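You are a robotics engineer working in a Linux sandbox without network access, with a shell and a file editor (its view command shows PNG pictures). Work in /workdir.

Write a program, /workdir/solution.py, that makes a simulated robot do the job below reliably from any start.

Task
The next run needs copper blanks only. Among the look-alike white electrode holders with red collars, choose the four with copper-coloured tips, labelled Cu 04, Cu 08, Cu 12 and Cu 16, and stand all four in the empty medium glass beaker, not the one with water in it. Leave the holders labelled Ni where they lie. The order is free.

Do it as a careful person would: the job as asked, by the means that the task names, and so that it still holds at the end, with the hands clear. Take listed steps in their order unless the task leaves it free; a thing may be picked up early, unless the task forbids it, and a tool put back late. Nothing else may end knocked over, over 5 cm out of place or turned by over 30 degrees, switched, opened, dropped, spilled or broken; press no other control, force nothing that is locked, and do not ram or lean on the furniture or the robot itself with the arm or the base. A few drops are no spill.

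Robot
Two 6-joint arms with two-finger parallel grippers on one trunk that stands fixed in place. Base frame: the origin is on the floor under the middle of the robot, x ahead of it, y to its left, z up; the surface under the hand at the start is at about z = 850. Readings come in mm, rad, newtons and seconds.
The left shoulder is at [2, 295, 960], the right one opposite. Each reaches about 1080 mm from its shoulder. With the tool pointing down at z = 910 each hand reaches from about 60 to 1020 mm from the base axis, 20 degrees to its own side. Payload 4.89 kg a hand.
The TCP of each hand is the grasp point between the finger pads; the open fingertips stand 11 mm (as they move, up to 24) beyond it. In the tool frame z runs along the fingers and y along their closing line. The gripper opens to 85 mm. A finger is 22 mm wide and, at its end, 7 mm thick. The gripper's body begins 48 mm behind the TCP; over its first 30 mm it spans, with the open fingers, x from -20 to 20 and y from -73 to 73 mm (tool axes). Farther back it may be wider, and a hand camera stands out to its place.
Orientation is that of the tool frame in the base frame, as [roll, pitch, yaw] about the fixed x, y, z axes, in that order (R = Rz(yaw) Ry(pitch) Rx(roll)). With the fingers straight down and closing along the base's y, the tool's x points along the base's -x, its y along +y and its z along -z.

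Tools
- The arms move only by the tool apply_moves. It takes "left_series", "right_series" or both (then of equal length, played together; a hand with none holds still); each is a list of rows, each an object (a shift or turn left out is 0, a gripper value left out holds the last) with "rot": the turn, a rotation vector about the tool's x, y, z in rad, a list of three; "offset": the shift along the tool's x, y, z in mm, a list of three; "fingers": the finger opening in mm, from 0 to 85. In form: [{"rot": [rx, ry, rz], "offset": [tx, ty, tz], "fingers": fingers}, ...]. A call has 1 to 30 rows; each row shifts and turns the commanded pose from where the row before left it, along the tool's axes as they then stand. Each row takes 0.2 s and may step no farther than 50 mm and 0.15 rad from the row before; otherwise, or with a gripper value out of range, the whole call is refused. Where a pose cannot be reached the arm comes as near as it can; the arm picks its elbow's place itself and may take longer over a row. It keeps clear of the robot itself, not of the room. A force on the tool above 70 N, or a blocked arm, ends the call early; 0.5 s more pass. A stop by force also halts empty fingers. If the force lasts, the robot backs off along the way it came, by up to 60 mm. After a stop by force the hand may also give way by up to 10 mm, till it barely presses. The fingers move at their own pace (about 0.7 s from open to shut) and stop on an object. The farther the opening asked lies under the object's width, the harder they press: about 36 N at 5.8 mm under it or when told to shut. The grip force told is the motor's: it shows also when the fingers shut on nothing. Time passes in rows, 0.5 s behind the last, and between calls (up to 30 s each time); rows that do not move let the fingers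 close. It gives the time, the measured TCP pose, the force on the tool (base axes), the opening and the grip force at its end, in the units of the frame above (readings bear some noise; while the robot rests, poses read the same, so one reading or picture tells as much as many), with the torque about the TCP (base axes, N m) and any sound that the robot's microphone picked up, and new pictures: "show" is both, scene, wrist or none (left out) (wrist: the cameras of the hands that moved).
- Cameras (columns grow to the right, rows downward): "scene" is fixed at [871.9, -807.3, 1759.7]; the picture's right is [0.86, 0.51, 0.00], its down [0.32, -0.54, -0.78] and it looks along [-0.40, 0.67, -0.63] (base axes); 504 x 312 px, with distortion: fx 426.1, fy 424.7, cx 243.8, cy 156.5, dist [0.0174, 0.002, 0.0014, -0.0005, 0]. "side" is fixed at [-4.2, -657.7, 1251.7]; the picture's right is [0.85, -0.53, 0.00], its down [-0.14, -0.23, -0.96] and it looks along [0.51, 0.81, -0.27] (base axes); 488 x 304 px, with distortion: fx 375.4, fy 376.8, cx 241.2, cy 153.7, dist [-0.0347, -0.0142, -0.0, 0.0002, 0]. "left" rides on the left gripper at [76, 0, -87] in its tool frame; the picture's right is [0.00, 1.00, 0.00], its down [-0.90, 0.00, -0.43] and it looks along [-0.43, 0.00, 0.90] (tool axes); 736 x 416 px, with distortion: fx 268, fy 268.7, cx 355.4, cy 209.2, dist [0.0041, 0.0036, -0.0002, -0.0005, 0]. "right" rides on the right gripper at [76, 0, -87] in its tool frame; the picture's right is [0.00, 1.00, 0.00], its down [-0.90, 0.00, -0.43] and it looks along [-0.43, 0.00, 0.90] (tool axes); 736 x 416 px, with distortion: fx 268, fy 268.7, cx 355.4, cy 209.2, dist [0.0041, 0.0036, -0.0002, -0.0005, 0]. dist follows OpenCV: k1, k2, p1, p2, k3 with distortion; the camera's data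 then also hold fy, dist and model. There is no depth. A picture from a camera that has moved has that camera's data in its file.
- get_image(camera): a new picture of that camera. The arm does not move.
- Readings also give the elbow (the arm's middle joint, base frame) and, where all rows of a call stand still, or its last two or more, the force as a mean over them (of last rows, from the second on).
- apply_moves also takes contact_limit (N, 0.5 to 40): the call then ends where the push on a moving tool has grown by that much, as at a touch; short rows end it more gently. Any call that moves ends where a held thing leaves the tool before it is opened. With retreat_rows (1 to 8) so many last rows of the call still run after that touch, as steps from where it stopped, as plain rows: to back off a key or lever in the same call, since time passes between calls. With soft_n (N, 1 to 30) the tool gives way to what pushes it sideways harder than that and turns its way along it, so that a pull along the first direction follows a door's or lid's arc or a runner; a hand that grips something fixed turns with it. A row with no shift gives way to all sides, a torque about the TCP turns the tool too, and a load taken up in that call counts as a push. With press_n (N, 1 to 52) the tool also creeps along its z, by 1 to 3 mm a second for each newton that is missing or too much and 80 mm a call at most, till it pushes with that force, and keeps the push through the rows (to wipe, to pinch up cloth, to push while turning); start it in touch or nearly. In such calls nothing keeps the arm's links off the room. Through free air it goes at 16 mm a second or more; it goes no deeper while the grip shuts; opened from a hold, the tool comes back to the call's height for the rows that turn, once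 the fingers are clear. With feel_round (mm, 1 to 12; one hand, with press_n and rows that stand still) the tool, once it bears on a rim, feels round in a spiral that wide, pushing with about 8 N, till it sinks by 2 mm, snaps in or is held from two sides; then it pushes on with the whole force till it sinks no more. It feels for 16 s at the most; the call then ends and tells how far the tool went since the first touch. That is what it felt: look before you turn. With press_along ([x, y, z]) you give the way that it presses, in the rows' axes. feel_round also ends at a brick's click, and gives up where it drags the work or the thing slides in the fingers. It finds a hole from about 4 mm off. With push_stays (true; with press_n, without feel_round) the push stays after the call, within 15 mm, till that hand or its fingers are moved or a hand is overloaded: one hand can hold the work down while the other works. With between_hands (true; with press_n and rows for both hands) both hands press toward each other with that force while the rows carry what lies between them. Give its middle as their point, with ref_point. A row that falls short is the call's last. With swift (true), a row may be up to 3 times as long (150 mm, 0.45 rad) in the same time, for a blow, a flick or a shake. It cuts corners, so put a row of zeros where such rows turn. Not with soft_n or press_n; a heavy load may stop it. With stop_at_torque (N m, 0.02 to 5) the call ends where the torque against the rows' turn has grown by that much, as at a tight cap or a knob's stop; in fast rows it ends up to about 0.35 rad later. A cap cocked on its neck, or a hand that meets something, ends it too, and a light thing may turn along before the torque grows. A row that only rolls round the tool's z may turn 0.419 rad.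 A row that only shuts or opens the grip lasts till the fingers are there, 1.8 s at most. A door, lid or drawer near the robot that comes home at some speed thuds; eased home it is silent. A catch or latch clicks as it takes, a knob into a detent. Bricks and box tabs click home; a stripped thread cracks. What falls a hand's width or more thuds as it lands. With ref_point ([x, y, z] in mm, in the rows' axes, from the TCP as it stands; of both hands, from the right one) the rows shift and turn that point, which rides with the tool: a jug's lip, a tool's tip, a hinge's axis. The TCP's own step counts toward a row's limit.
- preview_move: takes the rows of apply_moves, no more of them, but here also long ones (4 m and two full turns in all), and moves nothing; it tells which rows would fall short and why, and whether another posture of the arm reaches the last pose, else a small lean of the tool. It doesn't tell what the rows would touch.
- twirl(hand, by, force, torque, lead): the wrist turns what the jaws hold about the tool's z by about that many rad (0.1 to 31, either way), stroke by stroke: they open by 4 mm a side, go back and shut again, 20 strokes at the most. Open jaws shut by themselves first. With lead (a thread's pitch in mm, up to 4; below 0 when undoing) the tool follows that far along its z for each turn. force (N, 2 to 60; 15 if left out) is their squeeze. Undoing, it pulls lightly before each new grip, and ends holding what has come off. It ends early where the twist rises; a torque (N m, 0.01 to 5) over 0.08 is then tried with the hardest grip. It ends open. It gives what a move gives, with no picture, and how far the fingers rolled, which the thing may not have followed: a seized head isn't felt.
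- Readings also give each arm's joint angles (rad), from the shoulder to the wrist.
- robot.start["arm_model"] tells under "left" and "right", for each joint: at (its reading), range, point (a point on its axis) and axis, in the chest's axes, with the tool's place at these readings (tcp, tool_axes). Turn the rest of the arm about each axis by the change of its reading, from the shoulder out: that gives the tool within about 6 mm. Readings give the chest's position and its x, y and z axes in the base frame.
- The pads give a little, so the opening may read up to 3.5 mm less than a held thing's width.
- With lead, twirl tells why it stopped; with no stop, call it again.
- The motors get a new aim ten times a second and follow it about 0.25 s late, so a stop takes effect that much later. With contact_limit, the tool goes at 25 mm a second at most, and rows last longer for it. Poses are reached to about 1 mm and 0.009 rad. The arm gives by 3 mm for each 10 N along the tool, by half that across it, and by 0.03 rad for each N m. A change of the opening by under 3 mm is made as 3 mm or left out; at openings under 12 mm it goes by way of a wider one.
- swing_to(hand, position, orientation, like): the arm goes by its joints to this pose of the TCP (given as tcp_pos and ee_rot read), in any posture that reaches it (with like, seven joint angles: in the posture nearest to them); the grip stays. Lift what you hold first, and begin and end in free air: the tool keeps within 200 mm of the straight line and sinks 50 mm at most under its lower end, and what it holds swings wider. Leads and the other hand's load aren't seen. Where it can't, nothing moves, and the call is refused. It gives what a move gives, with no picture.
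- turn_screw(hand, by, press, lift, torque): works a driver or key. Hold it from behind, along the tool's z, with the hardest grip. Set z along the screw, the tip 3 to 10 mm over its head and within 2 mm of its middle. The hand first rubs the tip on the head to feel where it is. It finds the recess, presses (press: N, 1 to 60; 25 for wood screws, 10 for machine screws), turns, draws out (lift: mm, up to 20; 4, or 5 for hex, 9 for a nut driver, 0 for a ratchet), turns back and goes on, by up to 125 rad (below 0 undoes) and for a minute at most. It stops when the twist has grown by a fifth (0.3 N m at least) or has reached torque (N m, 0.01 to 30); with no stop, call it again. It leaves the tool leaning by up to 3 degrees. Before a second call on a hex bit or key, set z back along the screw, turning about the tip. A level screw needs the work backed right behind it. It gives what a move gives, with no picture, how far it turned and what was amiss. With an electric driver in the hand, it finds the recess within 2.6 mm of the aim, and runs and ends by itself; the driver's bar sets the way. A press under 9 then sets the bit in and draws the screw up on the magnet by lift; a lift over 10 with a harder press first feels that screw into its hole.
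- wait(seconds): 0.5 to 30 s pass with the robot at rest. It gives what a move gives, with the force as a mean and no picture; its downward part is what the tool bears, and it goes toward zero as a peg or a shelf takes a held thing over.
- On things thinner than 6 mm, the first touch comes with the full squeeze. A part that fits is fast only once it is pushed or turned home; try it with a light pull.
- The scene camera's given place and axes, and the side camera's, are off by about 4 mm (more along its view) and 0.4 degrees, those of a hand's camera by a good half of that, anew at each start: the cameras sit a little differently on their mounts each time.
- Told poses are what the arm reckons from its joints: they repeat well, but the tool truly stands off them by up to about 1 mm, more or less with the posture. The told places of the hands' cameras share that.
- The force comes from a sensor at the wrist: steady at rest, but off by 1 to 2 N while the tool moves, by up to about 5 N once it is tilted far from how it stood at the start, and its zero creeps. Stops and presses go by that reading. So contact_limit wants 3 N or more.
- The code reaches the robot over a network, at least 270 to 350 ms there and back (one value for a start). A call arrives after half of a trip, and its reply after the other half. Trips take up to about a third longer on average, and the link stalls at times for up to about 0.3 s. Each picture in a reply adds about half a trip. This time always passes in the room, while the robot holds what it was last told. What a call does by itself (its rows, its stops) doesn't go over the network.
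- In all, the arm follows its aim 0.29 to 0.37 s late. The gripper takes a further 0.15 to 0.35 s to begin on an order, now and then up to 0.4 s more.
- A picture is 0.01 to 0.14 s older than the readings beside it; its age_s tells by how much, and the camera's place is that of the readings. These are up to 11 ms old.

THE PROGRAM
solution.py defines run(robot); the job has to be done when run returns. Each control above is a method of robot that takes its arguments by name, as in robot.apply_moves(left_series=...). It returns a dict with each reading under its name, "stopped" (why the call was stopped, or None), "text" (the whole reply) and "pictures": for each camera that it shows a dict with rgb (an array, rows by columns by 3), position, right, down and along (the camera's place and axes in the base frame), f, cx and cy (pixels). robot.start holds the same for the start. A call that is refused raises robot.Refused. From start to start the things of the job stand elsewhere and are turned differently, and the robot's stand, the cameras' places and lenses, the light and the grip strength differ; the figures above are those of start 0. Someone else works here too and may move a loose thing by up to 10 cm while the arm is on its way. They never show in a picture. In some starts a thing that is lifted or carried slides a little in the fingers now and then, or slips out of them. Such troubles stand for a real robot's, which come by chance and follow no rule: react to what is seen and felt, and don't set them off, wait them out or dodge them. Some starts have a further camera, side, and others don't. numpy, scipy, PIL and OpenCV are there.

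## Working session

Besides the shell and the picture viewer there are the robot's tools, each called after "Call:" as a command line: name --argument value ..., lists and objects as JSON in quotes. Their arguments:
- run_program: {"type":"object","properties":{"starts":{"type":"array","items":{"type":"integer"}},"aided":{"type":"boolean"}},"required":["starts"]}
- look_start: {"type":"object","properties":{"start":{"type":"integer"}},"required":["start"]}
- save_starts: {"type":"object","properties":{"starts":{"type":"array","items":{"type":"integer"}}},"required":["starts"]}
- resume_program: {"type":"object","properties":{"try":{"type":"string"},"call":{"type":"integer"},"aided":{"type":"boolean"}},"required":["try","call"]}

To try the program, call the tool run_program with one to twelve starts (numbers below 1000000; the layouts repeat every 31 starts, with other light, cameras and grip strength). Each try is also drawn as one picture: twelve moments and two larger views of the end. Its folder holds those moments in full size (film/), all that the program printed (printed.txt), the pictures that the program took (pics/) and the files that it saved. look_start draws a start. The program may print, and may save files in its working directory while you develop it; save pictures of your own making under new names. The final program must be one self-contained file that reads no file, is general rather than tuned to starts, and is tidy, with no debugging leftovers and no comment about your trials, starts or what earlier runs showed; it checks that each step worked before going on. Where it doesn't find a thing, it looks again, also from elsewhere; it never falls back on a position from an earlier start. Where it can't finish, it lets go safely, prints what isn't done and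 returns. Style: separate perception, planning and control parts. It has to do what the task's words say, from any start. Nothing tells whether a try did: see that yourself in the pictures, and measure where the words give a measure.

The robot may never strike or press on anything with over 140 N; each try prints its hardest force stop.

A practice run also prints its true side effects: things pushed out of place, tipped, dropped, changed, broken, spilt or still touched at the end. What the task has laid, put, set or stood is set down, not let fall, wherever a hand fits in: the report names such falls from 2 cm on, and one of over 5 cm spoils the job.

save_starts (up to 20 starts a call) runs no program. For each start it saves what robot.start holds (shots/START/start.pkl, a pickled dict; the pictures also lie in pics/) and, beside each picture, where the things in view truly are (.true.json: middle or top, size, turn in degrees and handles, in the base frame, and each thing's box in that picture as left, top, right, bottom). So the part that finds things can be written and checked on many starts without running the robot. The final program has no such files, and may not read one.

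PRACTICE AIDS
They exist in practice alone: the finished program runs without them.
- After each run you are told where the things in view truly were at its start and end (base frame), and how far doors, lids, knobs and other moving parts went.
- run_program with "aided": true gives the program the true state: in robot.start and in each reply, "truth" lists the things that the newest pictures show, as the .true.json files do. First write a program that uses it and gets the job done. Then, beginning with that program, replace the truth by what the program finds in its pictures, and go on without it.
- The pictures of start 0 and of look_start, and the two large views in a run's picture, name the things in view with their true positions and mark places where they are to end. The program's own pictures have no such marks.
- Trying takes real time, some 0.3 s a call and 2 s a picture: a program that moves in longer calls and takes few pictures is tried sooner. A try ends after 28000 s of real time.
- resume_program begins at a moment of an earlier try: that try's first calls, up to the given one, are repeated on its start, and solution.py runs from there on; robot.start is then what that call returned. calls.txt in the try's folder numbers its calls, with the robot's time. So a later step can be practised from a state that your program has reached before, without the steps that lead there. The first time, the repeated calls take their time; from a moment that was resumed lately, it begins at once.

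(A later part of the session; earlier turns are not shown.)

View /workdir/runs/015_start165/film.png

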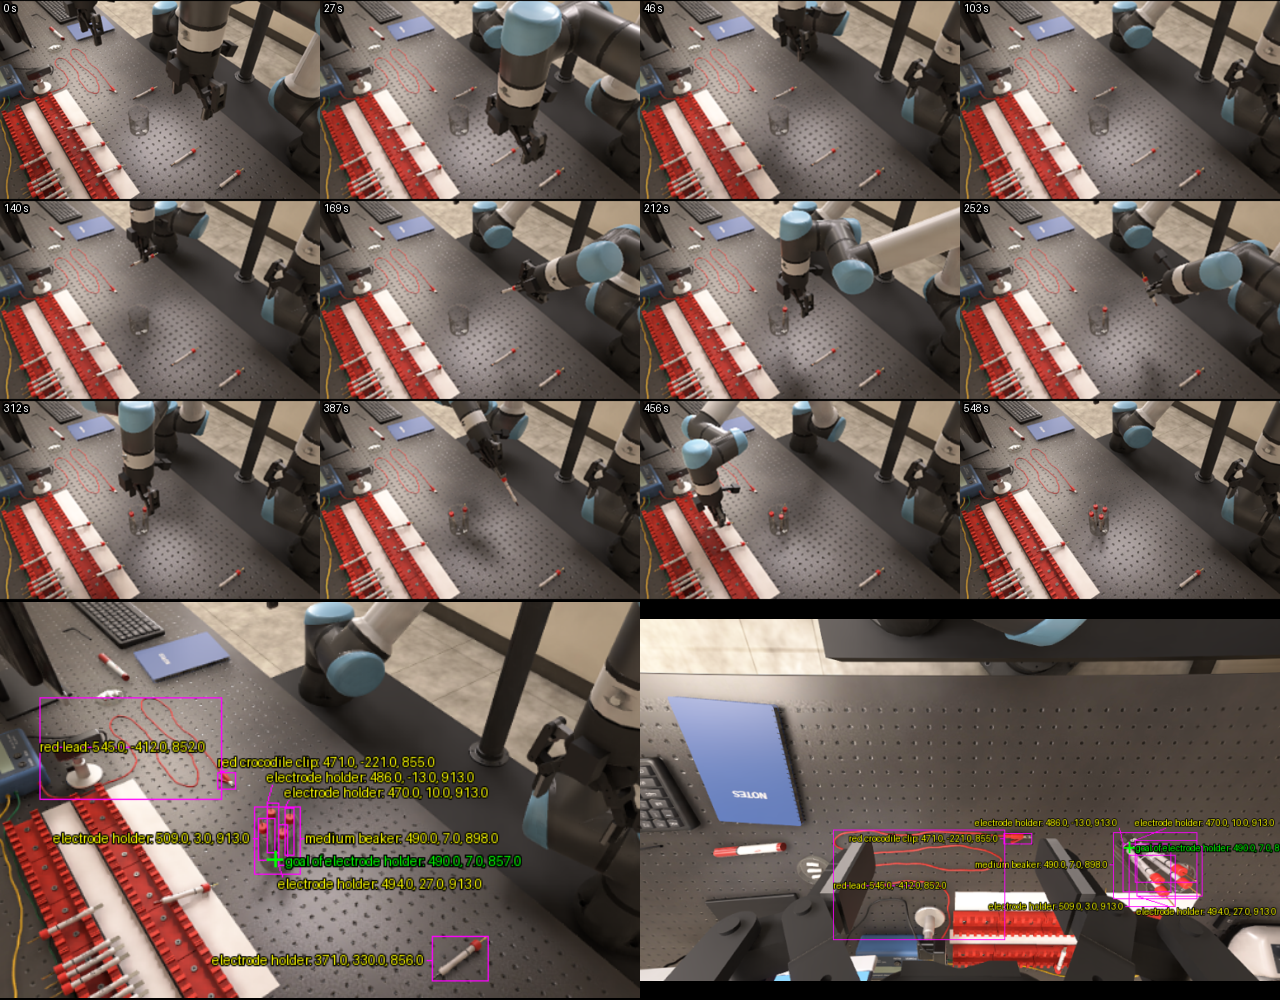

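Call:
run_program --starts '[20,21,22,23,24,25,26,27,28,29,30]'

```text
start 20: the program ran to its end; ended at 536 s after 252 calls; force stops 0; side effects: none; picture: runs/016_start20/film.png
truly, at the start (base frame, mm): electrode holder middle [431.0, 190.0, 856.0], turned -90.0 degrees; medium beaker middle [480.0, 59.0, 898.0], turned 177.0 degrees; electrode holder middle [371.0, -130.0, 856.0], turned -90.0 degrees; electrode holder middle [660.0, 100.0, 870.0], turned -90.0 degrees; electrode holder middle [660.0, -116.0, 870.0], turned -90.0 degrees; red crocodile clip middle [471.0, -221.0, 855.0], turned 0.0 degrees; electrode holder middle [371.0, 330.0, 856.0], turned -90.0 degrees; paper strip middle [647.0, -68.0, 850.0], its own corners [[619.0, 204.0, 850.0], [618.0, -341.0, 850.0], [676.0, -341.0, 850.0], [677.0, 204.0, 850.0]], 100% lying open; electrode holder middle [660.0, -8.0, 870.0], turned -90.0 degrees
truly, at the end (base frame, mm): electrode holder middle [483.0, 79.0, 913.0], turned 80.0 degrees; medium beaker middle [480.0, 59.0, 898.0], turned 177.0 degrees; electrode holder middle [499.0, 54.0, 913.0], turned 170.0 degrees; electrode holder middle [461.0, 62.0, 913.0], turned -10.0 degrees; electrode holder middle [477.0, 38.0, 913.0], turned -100.0 degrees; electrode holder middle [371.0, 330.0, 856.0], turned -90.0 degrees; red crocodile clip middle [471.0, -221.0, 855.0], turned 0.0 degrees; red lead middle [545.0, -412.0, 852.0]
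truly, parts that move: stirring speed knob turns from 0 (shut) to 280 (open) degrees: 0 at the start, 0 to 0 on the way, 0 at the end; heat knob turns from 0 (shut) to 280 (open) degrees: 0 at the start, 0 to 0 on the way, 0 at the end; potentiostat power button slides from 0 (shut) to 2 (open) mm: -0 at the start, -0 to -0 on the way, -0 at the end; potentiostat run button slides from 0 (shut) to 2 (open) mm: -0 at the start, -0 to -0 on the way, -0 at the end
Done: 4 copper holders stand in the beaker.

start 21: the program ran to its end; ended at 534 s after 251 calls; force stops 0; side effects: none; picture: runs/016_start21/film.png
truly, at the start (base frame, mm): electrode holder middle [481.0, 190.0, 856.0], turned -90.0 degrees; medium beaker middle [552.0, -57.0, 898.0], turned -79.0 degrees; electrode holder middle [421.0, -130.0, 856.0], turned -90.0 degrees; electrode holder middle [710.0, 100.0, 870.0], turned -90.0 degrees; electrode holder middle [710.0, -116.0, 870.0], turned -90.0 degrees; electrode holder middle [421.0, 330.0, 856.0], turned -90.0 degrees; stirring speed knob middle [761.0, 357.0, 922.0], turned to 0.0 degrees (shut 0.0, open 280.0); purge tube connector middle [829.0, 380.0, 1019.0], turned -90.0 degrees; heat knob middle [761.0, 403.0, 922.0], turned to 0.0 degrees (shut 0.0, open 280.0); red crocodile clip middle [521.0, -221.0, 855.0], turned 0.0 degrees; green crocodile clip middle [864.0, 328.0, 998.0], turned -90.0 degrees; purge tube middle [864.0, 427.0, 1049.0]; cell cap middle [895.0, 380.0, 1024.0], turned -90.0 degrees; electrode holder middle [710.0, -8.0, 870.0], turned -90.0 degrees
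truly, at the end (base frame, mm): electrode holder middle [570.0, -60.0, 912.0], turned -10.0 degrees; medium beaker middle [552.0, -57.0, 898.0], turned -79.0 degrees; electrode holder middle [532.0, -56.0, 913.0], turned 170.0 degrees; electrode holder middle [545.0, -76.0, 913.0], turned 80.0 degrees; electrode holder middle [559.0, -38.0, 913.0], turned -100.0 degrees; electrode holder middle [421.0, 330.0, 856.0], turned -90.0 degrees; red crocodile clip middle [521.0, -221.0, 855.0], turned 0.0 degrees; red lead middle [595.0, -412.0, 852.0]
truly, parts that move: stirring speed knob turns from 0 (shut) to 280 (open) degrees: 0 at the start, 0 to 0 on the way, 0 at the end; heat knob turns from 0 (shut) to 280 (open) degrees: 0 at the start, 0 to 0 on the way, 0 at the end; potentiostat power button slides from 0 (shut) to 2 (open) mm: -0 at the start, -0 to -0 on the way, -0 at the end; potentiostat run button slides from 0 (shut) to 2 (open) mm: -0 at the start, -0 to -0 on the way, -0 at the end
Done: 4 copper holders stand in the beaker.

start 22: the program ran to its end; ended at 527 s after 245 calls; force stops 0; side effects: none; picture: runs/016_start22/film.png
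truly, at the start (base frame, mm): electrode holder middle [431.0, 140.0, 856.0], turned -90.0 degrees; medium beaker middle [512.0, -164.0, 898.0], turned -16.0 degrees; electrode holder middle [371.0, -180.0, 856.0], turned -90.0 degrees; electrode holder middle [660.0, 50.0, 870.0], turned -90.0 degrees; electrode holder middle [660.0, -166.0, 870.0], turned -90.0 degrees; red crocodile clip middle [471.0, -271.0, 855.0], turned 0.0 degrees; webcam middle [689.0, -448.0, 909.0], turned -90.0 degrees; red lead middle [545.0, -462.0, 852.0]; electrode holder middle [371.0, 280.0, 856.0], turned -90.0 degrees; paper strip middle [647.0, -118.0, 850.0], its own corners [[619.0, 154.0, 850.0], [618.0, -390.0, 850.0], [676.0, -391.0, 850.0], [677.0, 154.0, 850.0]], 100% lying open; electrode holder middle [660.0, -58.0, 870.0], turned -90.0 degrees; stirring speed knob middle [711.0, 307.0, 922.0], turned to 0.0 degrees (shut 0.0, open 280.0); purge tube connector middle [779.0, 330.0, 1019.0], turned -90.0 degrees; heat knob middle [711.0, 353.0, 922.0], turned to 0.0 degrees (shut 0.0, open 280.0); green crocodile clip middle [814.0, 278.0, 998.0], turned -90.0 degrees
truly, at the end (base frame, mm): electrode holder middle [514.0, -182.0, 912.0], turned -80.0 degrees; medium beaker middle [512.0, -164.0, 898.0], turned -17.0 degrees; electrode holder middle [532.0, -163.0, 913.0], turned -170.0 degrees; electrode holder middle [512.0, -143.0, 913.0], turned -90.0 degrees; electrode holder middle [492.0, -164.0, 913.0], turned 170.0 degrees; electrode holder middle [371.0, 280.0, 856.0], turned -90.0 degrees; red crocodile clip middle [471.0, -271.0, 855.0], turned 0.0 degrees; red lead middle [545.0, -462.0, 852.0]
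truly, parts that move: stirring speed knob turns from 0 (shut) to 280 (open) degrees: 0 at the start, 0 to 0 on the way, 0 at the end; heat knob turns from 0 (shut) to 280 (open) degrees: 0 at the start, 0 to 0 on the way, 0 at the end; boss head clamp slides from -40 (shut) to 60 (open) mm: -0 at the start, -0 to -0 on the way, -0 at the end; potentiostat power button slides from 0 (shut) to 2 (open) mm: -0 at the start, -0 to -0 on the way, -0 at the end; potentiostat run button slides from 0 (shut) to 2 (open) mm: -0 at the start, -0 to -0 on the way, -0 at the end
Done: 4 copper holders stand in the beaker.

start 23: the program ran to its end; ended at 535 s after 249 calls; force stops 0; side effects: none; picture: runs/016_start23/film.png
truly, at the start (base frame, mm): electrode holder middle [431.0, 140.0, 856.0], turned -90.0 degrees; medium beaker middle [544.0, -157.0, 898.0], turned 176.0 degrees; electrode holder middle [371.0, -180.0, 856.0], turned -90.0 degrees; electrode holder middle [660.0, 50.0, 870.0], turned -90.0 degrees; electrode holder middle [660.0, -166.0, 870.0], turned -90.0 degrees; webcam middle [689.0, -448.0, 909.0], turned -90.0 degrees; red crocodile clip middle [471.0, -271.0, 855.0], turned 0.0 degrees; red lead middle [545.0, -462.0, 852.0]; stirring speed knob middle [711.0, 307.0, 922.0], turned to 0.0 degrees (shut 0.0, open 280.0); green crocodile clip middle [814.0, 278.0, 998.0], turned -90.0 degrees; heat knob middle [711.0, 353.0, 922.0], turned to 0.0 degrees (shut 0.0, open 280.0); potentiostat power button middle [789.0, -493.0, 904.0], slid to -0.0 (shut 0.0, open 2.0); purge tube middle [814.0, 377.0, 1049.0]; electrode holder middle [371.0, 280.0, 856.0], turned -90.0 degrees; cell cap middle [845.0, 330.0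, 1024.0], turned -90.0 degrees; paper strip middle [647.0, -118.0, 850.0], its own corners [[619.0, 154.0, 850.0], [618.0, -391.0, 850.0], [676.0, -391.0, 850.0], [677.0, 154.0, 850.0]], 100% lying open
truly, at the end (base frame, mm): electrode holder middle [563.0, -160.0, 913.0], turned -10.0 degrees; medium beaker middle [544.0, -157.0, 898.0], turned 176.0 degrees; electrode holder middle [547.0, -138.0, 913.0], turned 80.0 degrees; electrode holder middle [541.0, -177.0, 913.0], turned 80.0 degrees; electrode holder middle [524.0, -156.0, 913.0], turned 170.0 degrees; electrode holder middle [371.0, 280.0, 856.0], turned -90.0 degrees; red crocodile clip middle [471.0, -271.0, 855.0], turned 0.0 degrees; red lead middle [545.0, -462.0, 852.0]
truly, parts that move: stirring speed knob turns from 0 (shut) to 280 (open) degrees: 0 at the start, 0 to 0 on the way, 0 at the end; heat knob turns from 0 (shut) to 280 (open) degrees: 0 at the start, 0 to 0 on the way, 0 at the end; potentiostat power button slides from 0 (shut) to 2 (open) mm: -0 at the start, -0 to -0 on the way, -0 at the end; boss head clamp slides from -40 (shut) to 60 (open) mm: -0 at the start, -0 to -0 on the way, -0 at the end; potentiostat run button slides from 0 (shut) to 2 (open) mm: -0 at the start, -0 to -0 on the way, -0 at the end
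Done: 4 copper holders stand in the beaker.

start 24: the program ran to its end; ended at 548 s after 249 calls; force stops 0; side effects: none; picture: runs/016_start24/film.png
truly, at the start (base frame, mm): electrode holder middle [431.0, 190.0, 856.0], turned -90.0 degrees; medium beaker middle [507.0, -91.0, 898.0], turned 91.0 degrees; electrode holder middle [371.0, -130.0, 856.0], turned -90.0 degrees; electrode holder middle [660.0, 100.0, 870.0], turned -90.0 degrees; electrode holder middle [660.0, -116.0, 870.0], turned -90.0 degrees; webcam middle [689.0, -398.0, 909.0], turned -90.0 degrees; red lead middle [545.0, -412.0, 852.0]; purge tube connector middle [779.0, 380.0, 1019.0], turned -90.0 degrees; red crocodile clip middle [471.0, -221.0, 855.0], turned 0.0 degrees; stirring speed knob middle [711.0, 357.0, 922.0], turned to 0.0 degrees (shut 0.0, open 280.0); green crocodile clip middle [814.0, 328.0, 998.0], turned -90.0 degrees; potentiostat power button middle [789.0, -443.0, 904.0], slid to -0.0 (shut 0.0, open 2.0); heat knob middle [711.0, 403.0, 922.0], turned to 0.0 degrees (shut 0.0, open 280.0); purge tube middle [814.0, 427.0, 1049.0]; electrode holder middle [371.0, 330.0, 856.0], turned -90.0 degrees; potentiostat run button middle [789.0, -475.0, 904.0], slid to -0.0 (shut 0.0, open 2.0)
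truly, at the end (base frame, mm): electrode holder middle [504.0, -111.0, 913.0], turned 80.0 degrees; medium beaker middle [507.0, -91.0, 898.0], turned 91.0 degrees; electrode holder middle [526.0, -95.0, 912.0], turned 170.0 degrees; electrode holder middle [511.0, -72.0, 913.0], turned 80.0 degrees; electrode holder middle [486.0, -89.0, 913.0], turned 170.0 degrees; electrode holder middle [371.0, 330.0, 856.0], turned -90.0 degrees; red crocodile clip middle [471.0, -221.0, 855.0], turned 0.0 degrees; red lead middle [545.0, -412.0, 852.0]
truly, parts that move: stirring speed knob turns from 0 (shut) to 280 (open) degrees: 0 at the start, 0 to 0 on the way, 0 at the end; potentiostat power button slides from 0 (shut) to 2 (open) mm: -0 at the start, -0 to -0 on the way, -0 at the end; heat knob turns from 0 (shut) to 280 (open) degrees: 0 at the start, 0 to 0 on the way, 0 at the end; potentiostat run button slides from 0 (shut) to 2 (open) mm: -0 at the start, -0 to -0 on the way, -0 at the end
Done: 4 copper holders stand in the beaker.

start 25: the program ran to its end; ended at 551 s after 252 calls; force stops 0; side effects: none; picture: runs/016_start25/film.png
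truly, at the start (base frame, mm): electrode holder middle [431.0, 190.0, 856.0], turned -90.0 degrees; medium beaker middle [512.0, 32.0, 898.0], turned 11.0 degrees; electrode holder middle [371.0, -130.0, 856.0], turned -90.0 degrees; electrode holder middle [660.0, 100.0, 870.0], turned -90.0 degrees; electrode holder middle [660.0, -116.0, 870.0], turned -90.0 degrees; purge tube connector middle [779.0, 380.0, 1019.0], turned -90.0 degrees; stirring speed knob middle [711.0, 357.0, 922.0], turned to 0.0 degrees (shut 0.0, open 280.0); red crocodile clip middle [471.0, -221.0, 855.0], turned 0.0 degrees; electrode holder middle [371.0, 330.0, 856.0], turned -90.0 degrees; green crocodile clip middle [814.0, 328.0, 998.0], turned -90.0 degrees; heat knob middle [711.0, 403.0, 922.0], turned to 0.0 degrees (shut 0.0, open 280.0); purge tube middle [814.0, 428.0, 1049.0]; cell cap middle [845.0, 380.0, 1024.0], turned -90.0 degrees; paper strip middle [647.0, -68.0, 850.0], its own corners [[619.0, 204.0, 850.0], [618.0, -340.0, 850.0], [676.0, -341.0, 850.0], [677.0, 204.0, 850.0]], 100% lying open; electrode holder middle [660.0, -8.0, 870.0], turned -90.0 degrees; glass cell middle [858.0, 373.0, 988.0], turned -90.0 degrees
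truly, at the end (base frame, mm): electrode holder middle [493.0, 37.0, 913.0], turned -10.0 degrees; medium beaker middle [512.0, 32.0, 898.0], turned 11.0 degrees; electrode holder middle [531.0, 25.0, 913.0], turned 170.0 degrees; electrode holder middle [516.0, 51.0, 913.0], turned 69.0 degrees; electrode holder middle [509.0, 13.0, 913.0], turned -100.0 degrees; electrode holder middle [371.0, 330.0, 856.0], turned -90.0 degrees; red crocodile clip middle [471.0, -221.0, 855.0], turned 0.0 degrees; red lead middle [545.0, -412.0, 852.0]
truly, parts that move: stirring speed knob turns from 0 (shut) to 280 (open) degrees: 0 at the start, 0 to 0 on the way, 0 at the end; heat knob turns from 0 (shut) to 280 (open) degrees: 0 at the start, 0 to 0 on the way, 0 at the end; potentiostat power button slides from 0 (shut) to 2 (open) mm: -0 at the start, -0 to -0 on the way, -0 at the end; potentiostat run button slides from 0 (shut) to 2 (open) mm: -0 at the start, -0 to -0 on the way, -0 at the end
Done: 4 copper holders stand in the beaker.

start 26: the program ran to its end; ended at 520 s after 254 calls; force stops 0; side effects: none; picture: runs/016_start26/film.png
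truly, at the start (base frame, mm): electrode holder middle [431.0, 240.0, 856.0], turned -90.0 degrees; medium beaker middle [515.0, 52.0, 898.0], turned 48.0 degrees; electrode holder middle [371.0, -80.0, 856.0], turned -90.0 degrees; electrode holder middle [660.0, 150.0, 870.0], turned -90.0 degrees; electrode holder middle [660.0, -66.0, 870.0], turned -90.0 degrees; red crocodile clip middle [471.0, -171.0, 855.0], turned 0.0 degrees; webcam middle [689.0, -348.0, 909.0], turned -90.0 degrees; red lead middle [545.0, -362.0, 852.0]; paper strip middle [647.0, -18.0, 850.0], its own corners [[619.0, 254.0, 850.0], [618.0, -291.0, 850.0], [676.0, -291.0, 850.0], [677.0, 254.0, 850.0]], 100% lying open; electrode holder middle [660.0, 42.0, 870.0], turned -90.0 degrees; potentiostat power button middle [789.0, -393.0, 904.0], slid to -0.0 (shut 0.0, open 2.0); paper strip middle [771.0, -30.0, 850.0], its own corners [[745.0, 242.0, 850.0], [744.0, -303.0, 850.0], [798.0, -303.0, 850.0], [799.0, 242.0, 850.0]], 100% lying open; potentiostat run button middle [789.0, -425.0, 904.0], slid to -0.0 (shut 0.0, open 2.0); electrode holder middle [371.0, 380.0, 856.0], turned -90.0 degrees
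truly, at the end (base frame, mm): electrode holder middle [536.0, 50.0, 913.0], turned -10.0 degrees; medium beaker middle [515.0, 52.0, 898.0], turned 48.0 degrees; electrode holder middle [494.0, 54.0, 913.0], turned 170.0 degrees; electrode holder middle [511.0, 32.0, 913.0], turned 80.0 degrees; electrode holder middle [518.0, 71.0, 912.0], turned -100.0 degrees; electrode holder middle [371.0, 380.0, 856.0], turned -90.0 degrees; red crocodile clip middle [471.0, -171.0, 855.0], turned 0.0 degrees; red lead middle [545.0, -362.0, 852.0]; notebook middle [330.0, -645.0, 856.0], turned -94.0 degrees
truly, parts that move: potentiostat power button slides from 0 (shut) to 2 (open) mm: -0 at the start, -0 to -0 on the way, -0 at the end; potentiostat run button slides from 0 (shut) to 2 (open) mm: -0 at the start, -0 to -0 on the way, -0 at the end; stirring speed knob turns from 0 (shut) to 280 (open) degrees: 0 at the start, 0 to 0 on the way, 0 at the end; heat knob turns from 0 (shut) to 280 (open) degrees: 0 at the start, 0 to 0 on the way, 0 at the end
Done: 4 copper holders stand in the beaker.

start 27: the program ran to its end; ended at 549 s after 255 calls; force stops 0; side effects: none; picture: runs/016_start27/film.png
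truly, at the start (base frame, mm): electrode holder middle [431.0, 140.0, 856.0], turned -90.0 degrees; medium beaker middle [513.0, 7.0, 898.0], turned 129.0 degrees; electrode holder middle [371.0, -180.0, 856.0], turned -90.0 degrees; electrode holder middle [660.0, 50.0, 870.0], turned -90.0 degrees; electrode holder middle [660.0, -166.0, 870.0], turned -90.0 degrees; red crocodile clip middle [471.0, -271.0, 855.0], turned 0.0 degrees; electrode holder middle [371.0, 280.0, 856.0], turned -90.0 degrees
truly, at the end (base frame, mm): electrode holder middle [510.0, -13.0, 913.0], turned 79.0 degrees; medium beaker middle [513.0, 7.0, 898.0], turned 129.0 degrees; electrode holder middle [533.0, 2.0, 913.0], turned 170.0 degrees; electrode holder middle [517.0, 26.0, 912.0], turned 80.0 degrees; electrode holder middle [493.0, 9.0, 913.0], turned 170.0 degrees; electrode holder middle [371.0, 280.0, 856.0], turned -90.0 degrees; red crocodile clip middle [471.0, -271.0, 855.0], turned 0.0 degrees; red lead middle [545.0, -462.0, 852.0]
truly, parts that move: stirring speed knob turns from 0 (shut) to 280 (open) degrees: 0 at the start, 0 to 0 on the way, 0 at the end; heat knob turns from 0 (shut) to 280 (open) degrees: 0 at the start, 0 to 0 on the way, 0 at the end; potentiostat power button slides from 0 (shut) to 2 (open) mm: -0 at the start, -0 to -0 on the way, -0 at the end; potentiostat run button slides from 0 (shut) to 2 (open) mm: -0 at the start, -0 to -0 on the way, -0 at the end
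Done: 4 copper holders stand in the beaker.

start 28: the program ran to its end; ended at 544 s after 252 calls; force stops 0; side effects: none; picture: runs/016_start28/film.png
truly, at the start (base frame, mm): electrode holder middle [431.0, 140.0, 856.0], turned -90.0 degrees; medium beaker middle [517.0, -74.0, 898.0], turned 173.0 degrees; electrode holder middle [371.0, -180.0, 856.0], turned -90.0 degrees; electrode holder middle [660.0, 50.0, 870.0], turned -90.0 degrees; electrode holder middle [660.0, -166.0, 870.0], turned -90.0 degrees; red crocodile clip middle [471.0, -271.0, 855.0], turned 0.0 degrees; webcam middle [689.0, -448.0, 909.0], turned -90.0 degrees; paper strip middle [647.0, -118.0, 850.0], its own corners [[619.0, 154.0, 850.0], [618.0, -391.0, 850.0], [676.0, -391.0, 850.0], [677.0, 154.0, 850.0]], 100% lying open; electrode holder middle [660.0, -58.0, 870.0], turned -90.0 degrees; red lead middle [545.0, -462.0, 852.0]; electrode holder middle [371.0, 280.0, 856.0], turned -90.0 degrees; paper strip middle [771.0, -130.0, 850.0], its own corners [[745.0, 142.0, 850.0], [744.0, -403.0, 850.0], [798.0, -403.0, 850.0], [799.0, 142.0, 850.0]], 100% lying open
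truly, at the end (base frame, mm): electrode holder middle [538.0, -77.0, 913.0], turned -10.0 degrees; medium beaker middle [517.0, -74.0, 898.0], turned 173.0 degrees; electrode holder middle [515.0, -94.0, 913.0], turned -100.0 degrees; electrode holder middle [520.0, -54.0, 913.0], turned 80.0 degrees; electrode holder middle [496.0, -73.0, 913.0], turned 170.0 degrees; electrode holder middle [371.0, 280.0, 856.0], turned -90.0 degrees; red crocodile clip middle [471.0, -271.0, 855.0], turned 0.0 degrees; red lead middle [545.0, -462.0, 852.0]
truly, parts that move: stirring speed knob turns from 0 (shut) to 280 (open) degrees: 0 at the start, 0 to 0 on the way, 0 at the end; heat knob turns from 0 (shut) to 280 (open) degrees: 0 at the start, 0 to 0 on the way, 0 at the end; boss head clamp slides from -40 (shut) to 60 (open) mm: -0 at the start, -0 to -0 on the way, -0 at the end; potentiostat power button slides from 0 (shut) to 2 (open) mm: -0 at the start, -0 to -0 on the way, -0 at the end; potentiostat run button slides from 0 (shut) to 2 (open) mm: -0 at the start, -0 to -0 on the way, -0 at the end
Done: 4 copper holders stand in the beaker.

start 29: the program ran to its end; ended at 568 s after 254 calls; force stops 0; side effects: none; picture: runs/016_start29/film.png
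truly, at the start (base frame, mm): electrode holder middle [431.0, 240.0, 856.0], turned -90.0 degrees; medium beaker middle [505.0, 47.0, 898.0], turned 129.0 degrees; electrode holder middle [371.0, -80.0, 856.0], turned -90.0 degrees; electrode holder middle [660.0, 150.0, 870.0], turned -90.0 degrees; electrode holder middle [660.0, -66.0, 870.0], turned -90.0 degrees; red crocodile clip middle [471.0, -171.0, 855.0], turned 0.0 degrees; purge tube connector middle [779.0, 430.0, 1019.0], turned -90.0 degrees; stirring speed knob middle [711.0, 407.0, 922.0], turned to 0.0 degrees (shut 0.0, open 280.0); green crocodile clip middle [814.0, 378.0, 998.0], turned -90.0 degrees; purge tube middle [814.0, 477.0, 1049.0]; heat knob middle [711.0, 453.0, 922.0], turned to 0.0 degrees (shut 0.0, open 280.0); air valve lever middle [899.0, 353.0, 1360.0], turned to 0.0 degrees (shut 0.0, open 90.0); paper strip middle [647.0, -18.0, 850.0], its own corners [[619.0, 254.0, 850.0], [618.0, -291.0, 850.0], [676.0, -291.0, 850.0], [677.0, 254.0, 850.0]], 100% lying open; cell cap middle [845.0, 430.0, 1024.0], turned -90.0 degrees; electrode holder middle [660.0, 42.0, 870.0], turned -90.0 degrees; electrode holder middle [371.0, 380.0, 856.0], turned -90.0 degrees
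truly, at the end (base frame, mm): electrode holder middle [524.0, 44.0, 913.0], turned -10.0 degrees; medium beaker middle [505.0, 47.0, 898.0], turned 129.0 degrees; electrode holder middle [485.0, 49.0, 913.0], turned 170.0 degrees; electrode holder middle [509.0, 67.0, 913.0], turned 80.0 degrees; electrode holder middle [503.0, 26.0, 913.0], turned -100.0 degrees; electrode holder middle [371.0, 380.0, 856.0], turned -90.0 degrees; red crocodile clip middle [471.0, -171.0, 855.0], turned 0.0 degrees; red lead middle [545.0, -362.0, 852.0]; notebook middle [330.0, -645.0, 856.0], turned -94.0 degrees
truly, parts that move: stirring speed knob turns from 0 (shut) to 280 (open) degrees: 0 at the start, 0 to 0 on the way, 0 at the end; heat knob turns from 0 (shut) to 280 (open) degrees: 0 at the start, 0 to 0 on the way, 0 at the end; air valve lever turns from 0 (shut) to 90 (open) degrees: 0 at the start, 0 to 0 on the way, 0 at the end; potentiostat power button slides from 0 (shut) to 2 (open) mm: -0 at the start, -0 to -0 on the way, -0 at the end; potentiostat run button slides from 0 (shut) to 2 (open) mm: -0 at the start, -0 to -0 on the way, -0 at the end
Done: 4 copper holders stand in the beaker.

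start 30: the program ran to its end; ended at 535 s after 251 calls; force stops 0; side effects: none; picture: runs/016_start30/film.png
truly, at the start (base frame, mm): electrode holder middle [431.0, 140.0, 856.0], turned -90.0 degrees; medium beaker middle [454.0, 11.0, 898.0], turned 39.0 degrees; electrode holder middle [371.0, -180.0, 856.0], turned -90.0 degrees; electrode holder middle [660.0, 50.0, 870.0], turned -90.0 degrees; electrode holder middle [660.0, -166.0, 870.0], turned -90.0 degrees; purge tube connector middle [779.0, 330.0, 1019.0], turned -90.0 degrees; stirring speed knob middle [711.0, 307.0, 922.0], turned to 0.0 degrees (shut 0.0, open 280.0); red crocodile clip middle [471.0, -271.0, 855.0], turned 0.0 degrees; heat knob middle [711.0, 353.0, 922.0], turned to 0.0 degrees (shut 0.0, open 280.0); green crocodile clip middle [814.0, 278.0, 998.0], turned -90.0 degrees; electrode holder middle [371.0, 280.0, 856.0], turned -90.0 degrees; purge tube middle [814.0, 377.0, 1049.0]; cell cap middle [845.0, 330.0, 1024.0], turned -90.0 degrees; webcam middle [689.0, -448.0, 909.0], turned -90.0 degrees; glass cell middle [858.0, 323.0, 988.0], turned -90.0 degrees; paper strip middle [647.0, -118.0, 850.0], its own corners [[619.0, 154.0, 850.0], [618.0, -391.0, 850.0], [676.0, -391.0, 850.0], [677.0, 154.0, 850.0]], 100% lying open
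truly, at the end (base frame, mm): electrode holder middle [451.0, -9.0, 913.0], turned 80.0 degrees; medium beaker middle [454.0, 11.0, 898.0], turned 39.0 degrees; electrode holder middle [474.0, 8.0, 913.0], turned 170.0 degrees; electrode holder middle [457.0, 30.0, 913.0], turned 80.0 degrees; electrode holder middle [434.0, 13.0, 913.0], turned 170.0 degrees; electrode holder middle [371.0, 280.0, 856.0], turned -90.0 degrees; red crocodile clip middle [471.0, -271.0, 855.0], turned 0.0 degrees; red lead middle [545.0, -462.0, 852.0]
truly, parts that move: stirring speed knob turns from 0 (shut) to 280 (open) degrees: 0 at the start, 0 to 0 on the way, 0 at the end; heat knob turns from 0 (shut) to 280 (open) degrees: 0 at the start, 0 to 0 on the way, 0 at the end; clamp thumb screw turns from 0 (shut) to 180 (open) degrees: 0 at the start, 0 to 0 on the way, 0 at the end; boss head clamp slides from -40 (shut) to 60 (open) mm: -0 at the start, -0 to -0 on the way, -0 at the end; potentiostat power button slides from 0 (shut) to 2 (open) mm: -0 at the start, -0 to -0 on the way, -0 at the end; potentiostat run button slides from 0 (shut) to 2 (open) mm: -0 at the start, -0 to -0 on the way, -0 at the end
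Done: 4 copper holders stand in the beaker.
```

```bash
cd /workdir; python3 - <<'E'
import cv2,numpy as np
ims=[]
for s in range(20,31):
    im=cv2.imread(f'runs/016_start{s}/film.png')[400:600,960:1280]
    im=cv2.resize(im,None,fx=1.8,fy=1.8,interpolation=cv2.INTER_CUBIC); cv2.putText(im,str(s),(520,30),0,0.9,(0,255,255),2); ims.append(im)
ims.append(ims[0]*0)
cv2.imwrite('view/ends.png',np.vstack([np.hstack(ims[i:i+3]) for i in range(0,12,3)]))
E
cmp solution.py dev/sol.py && echo same
```

```text
same
```

View /workdir/view/ends.png

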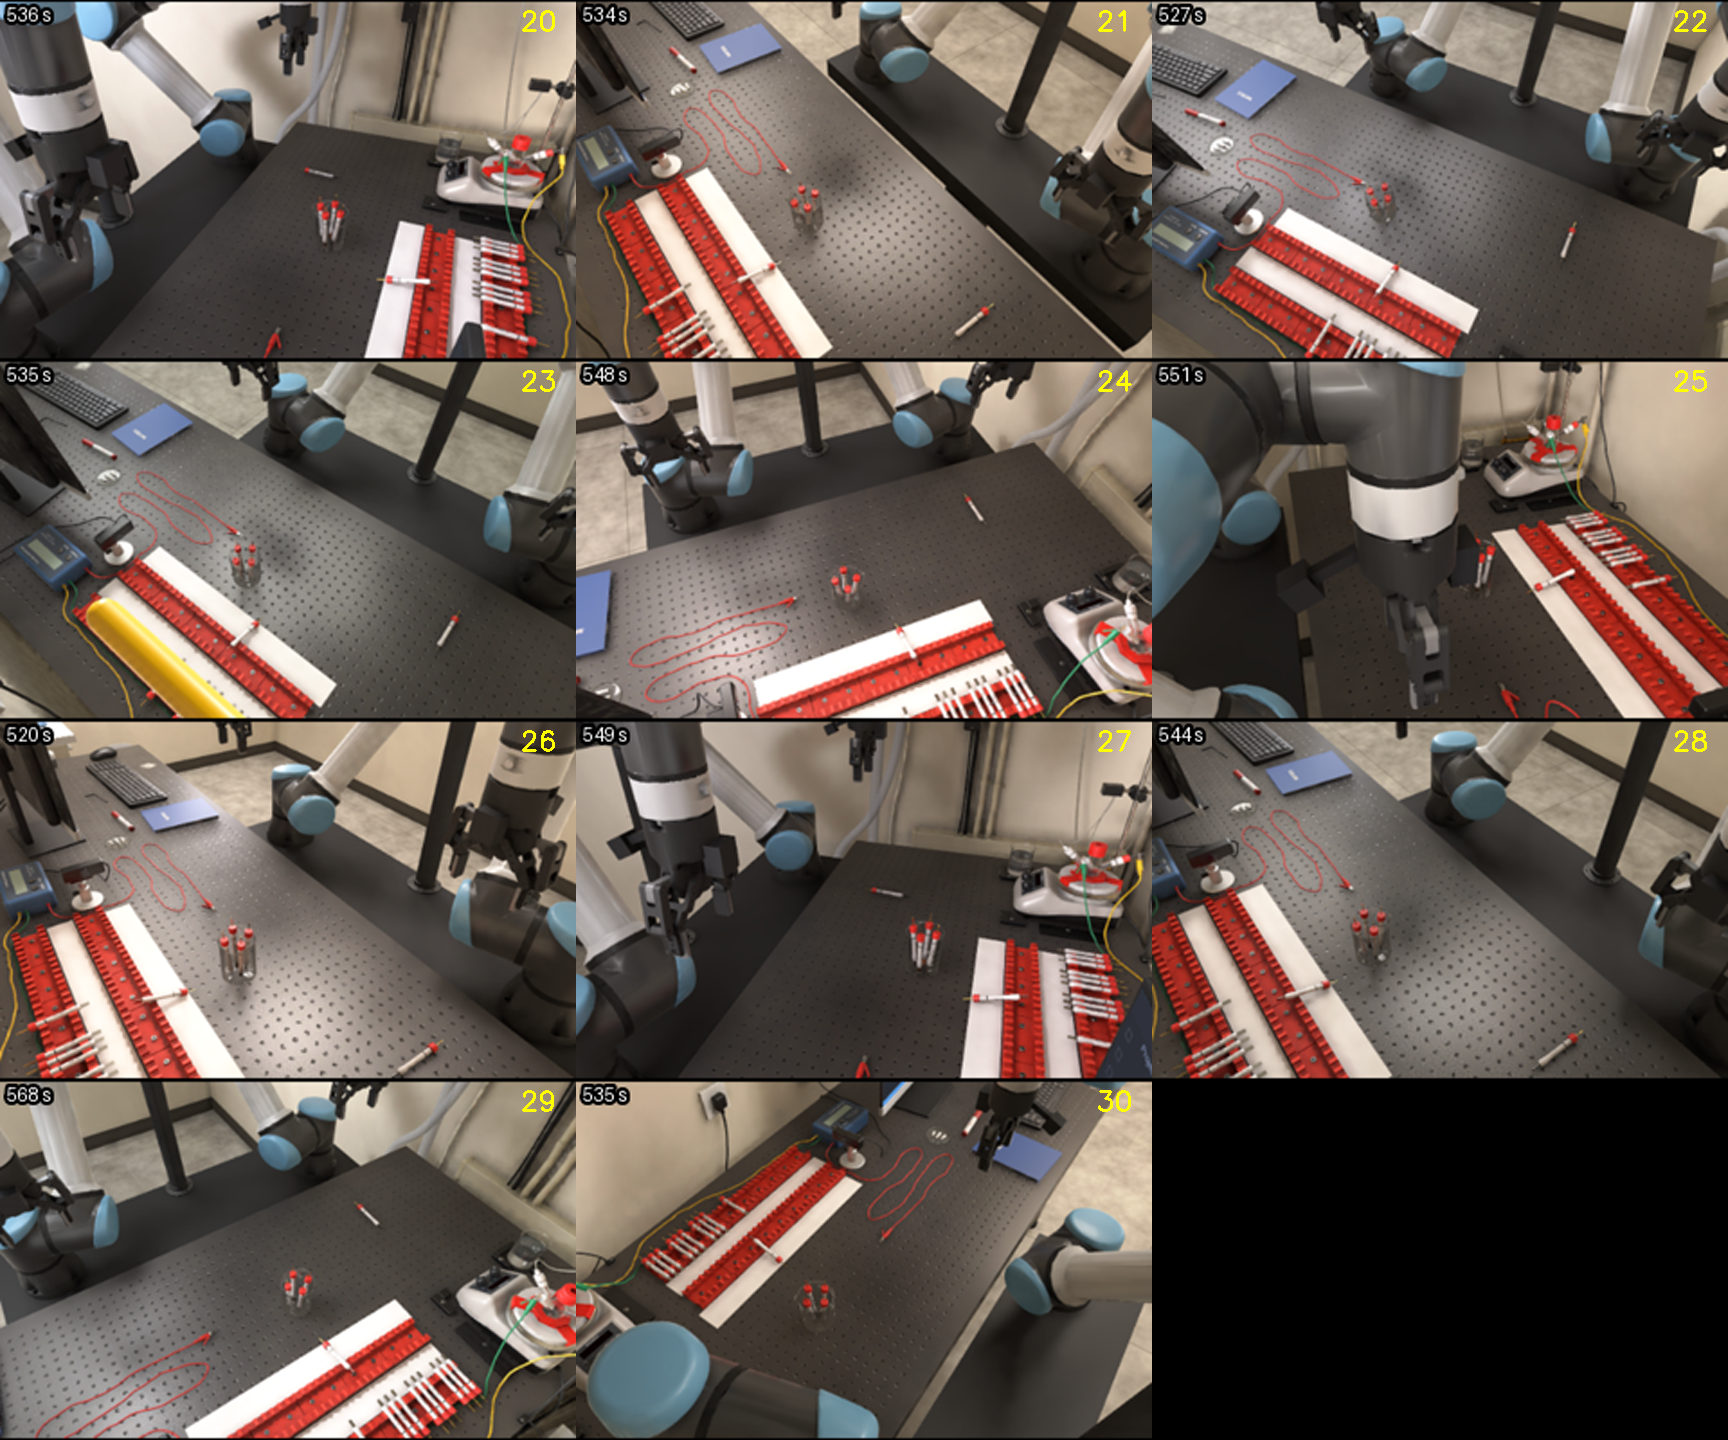

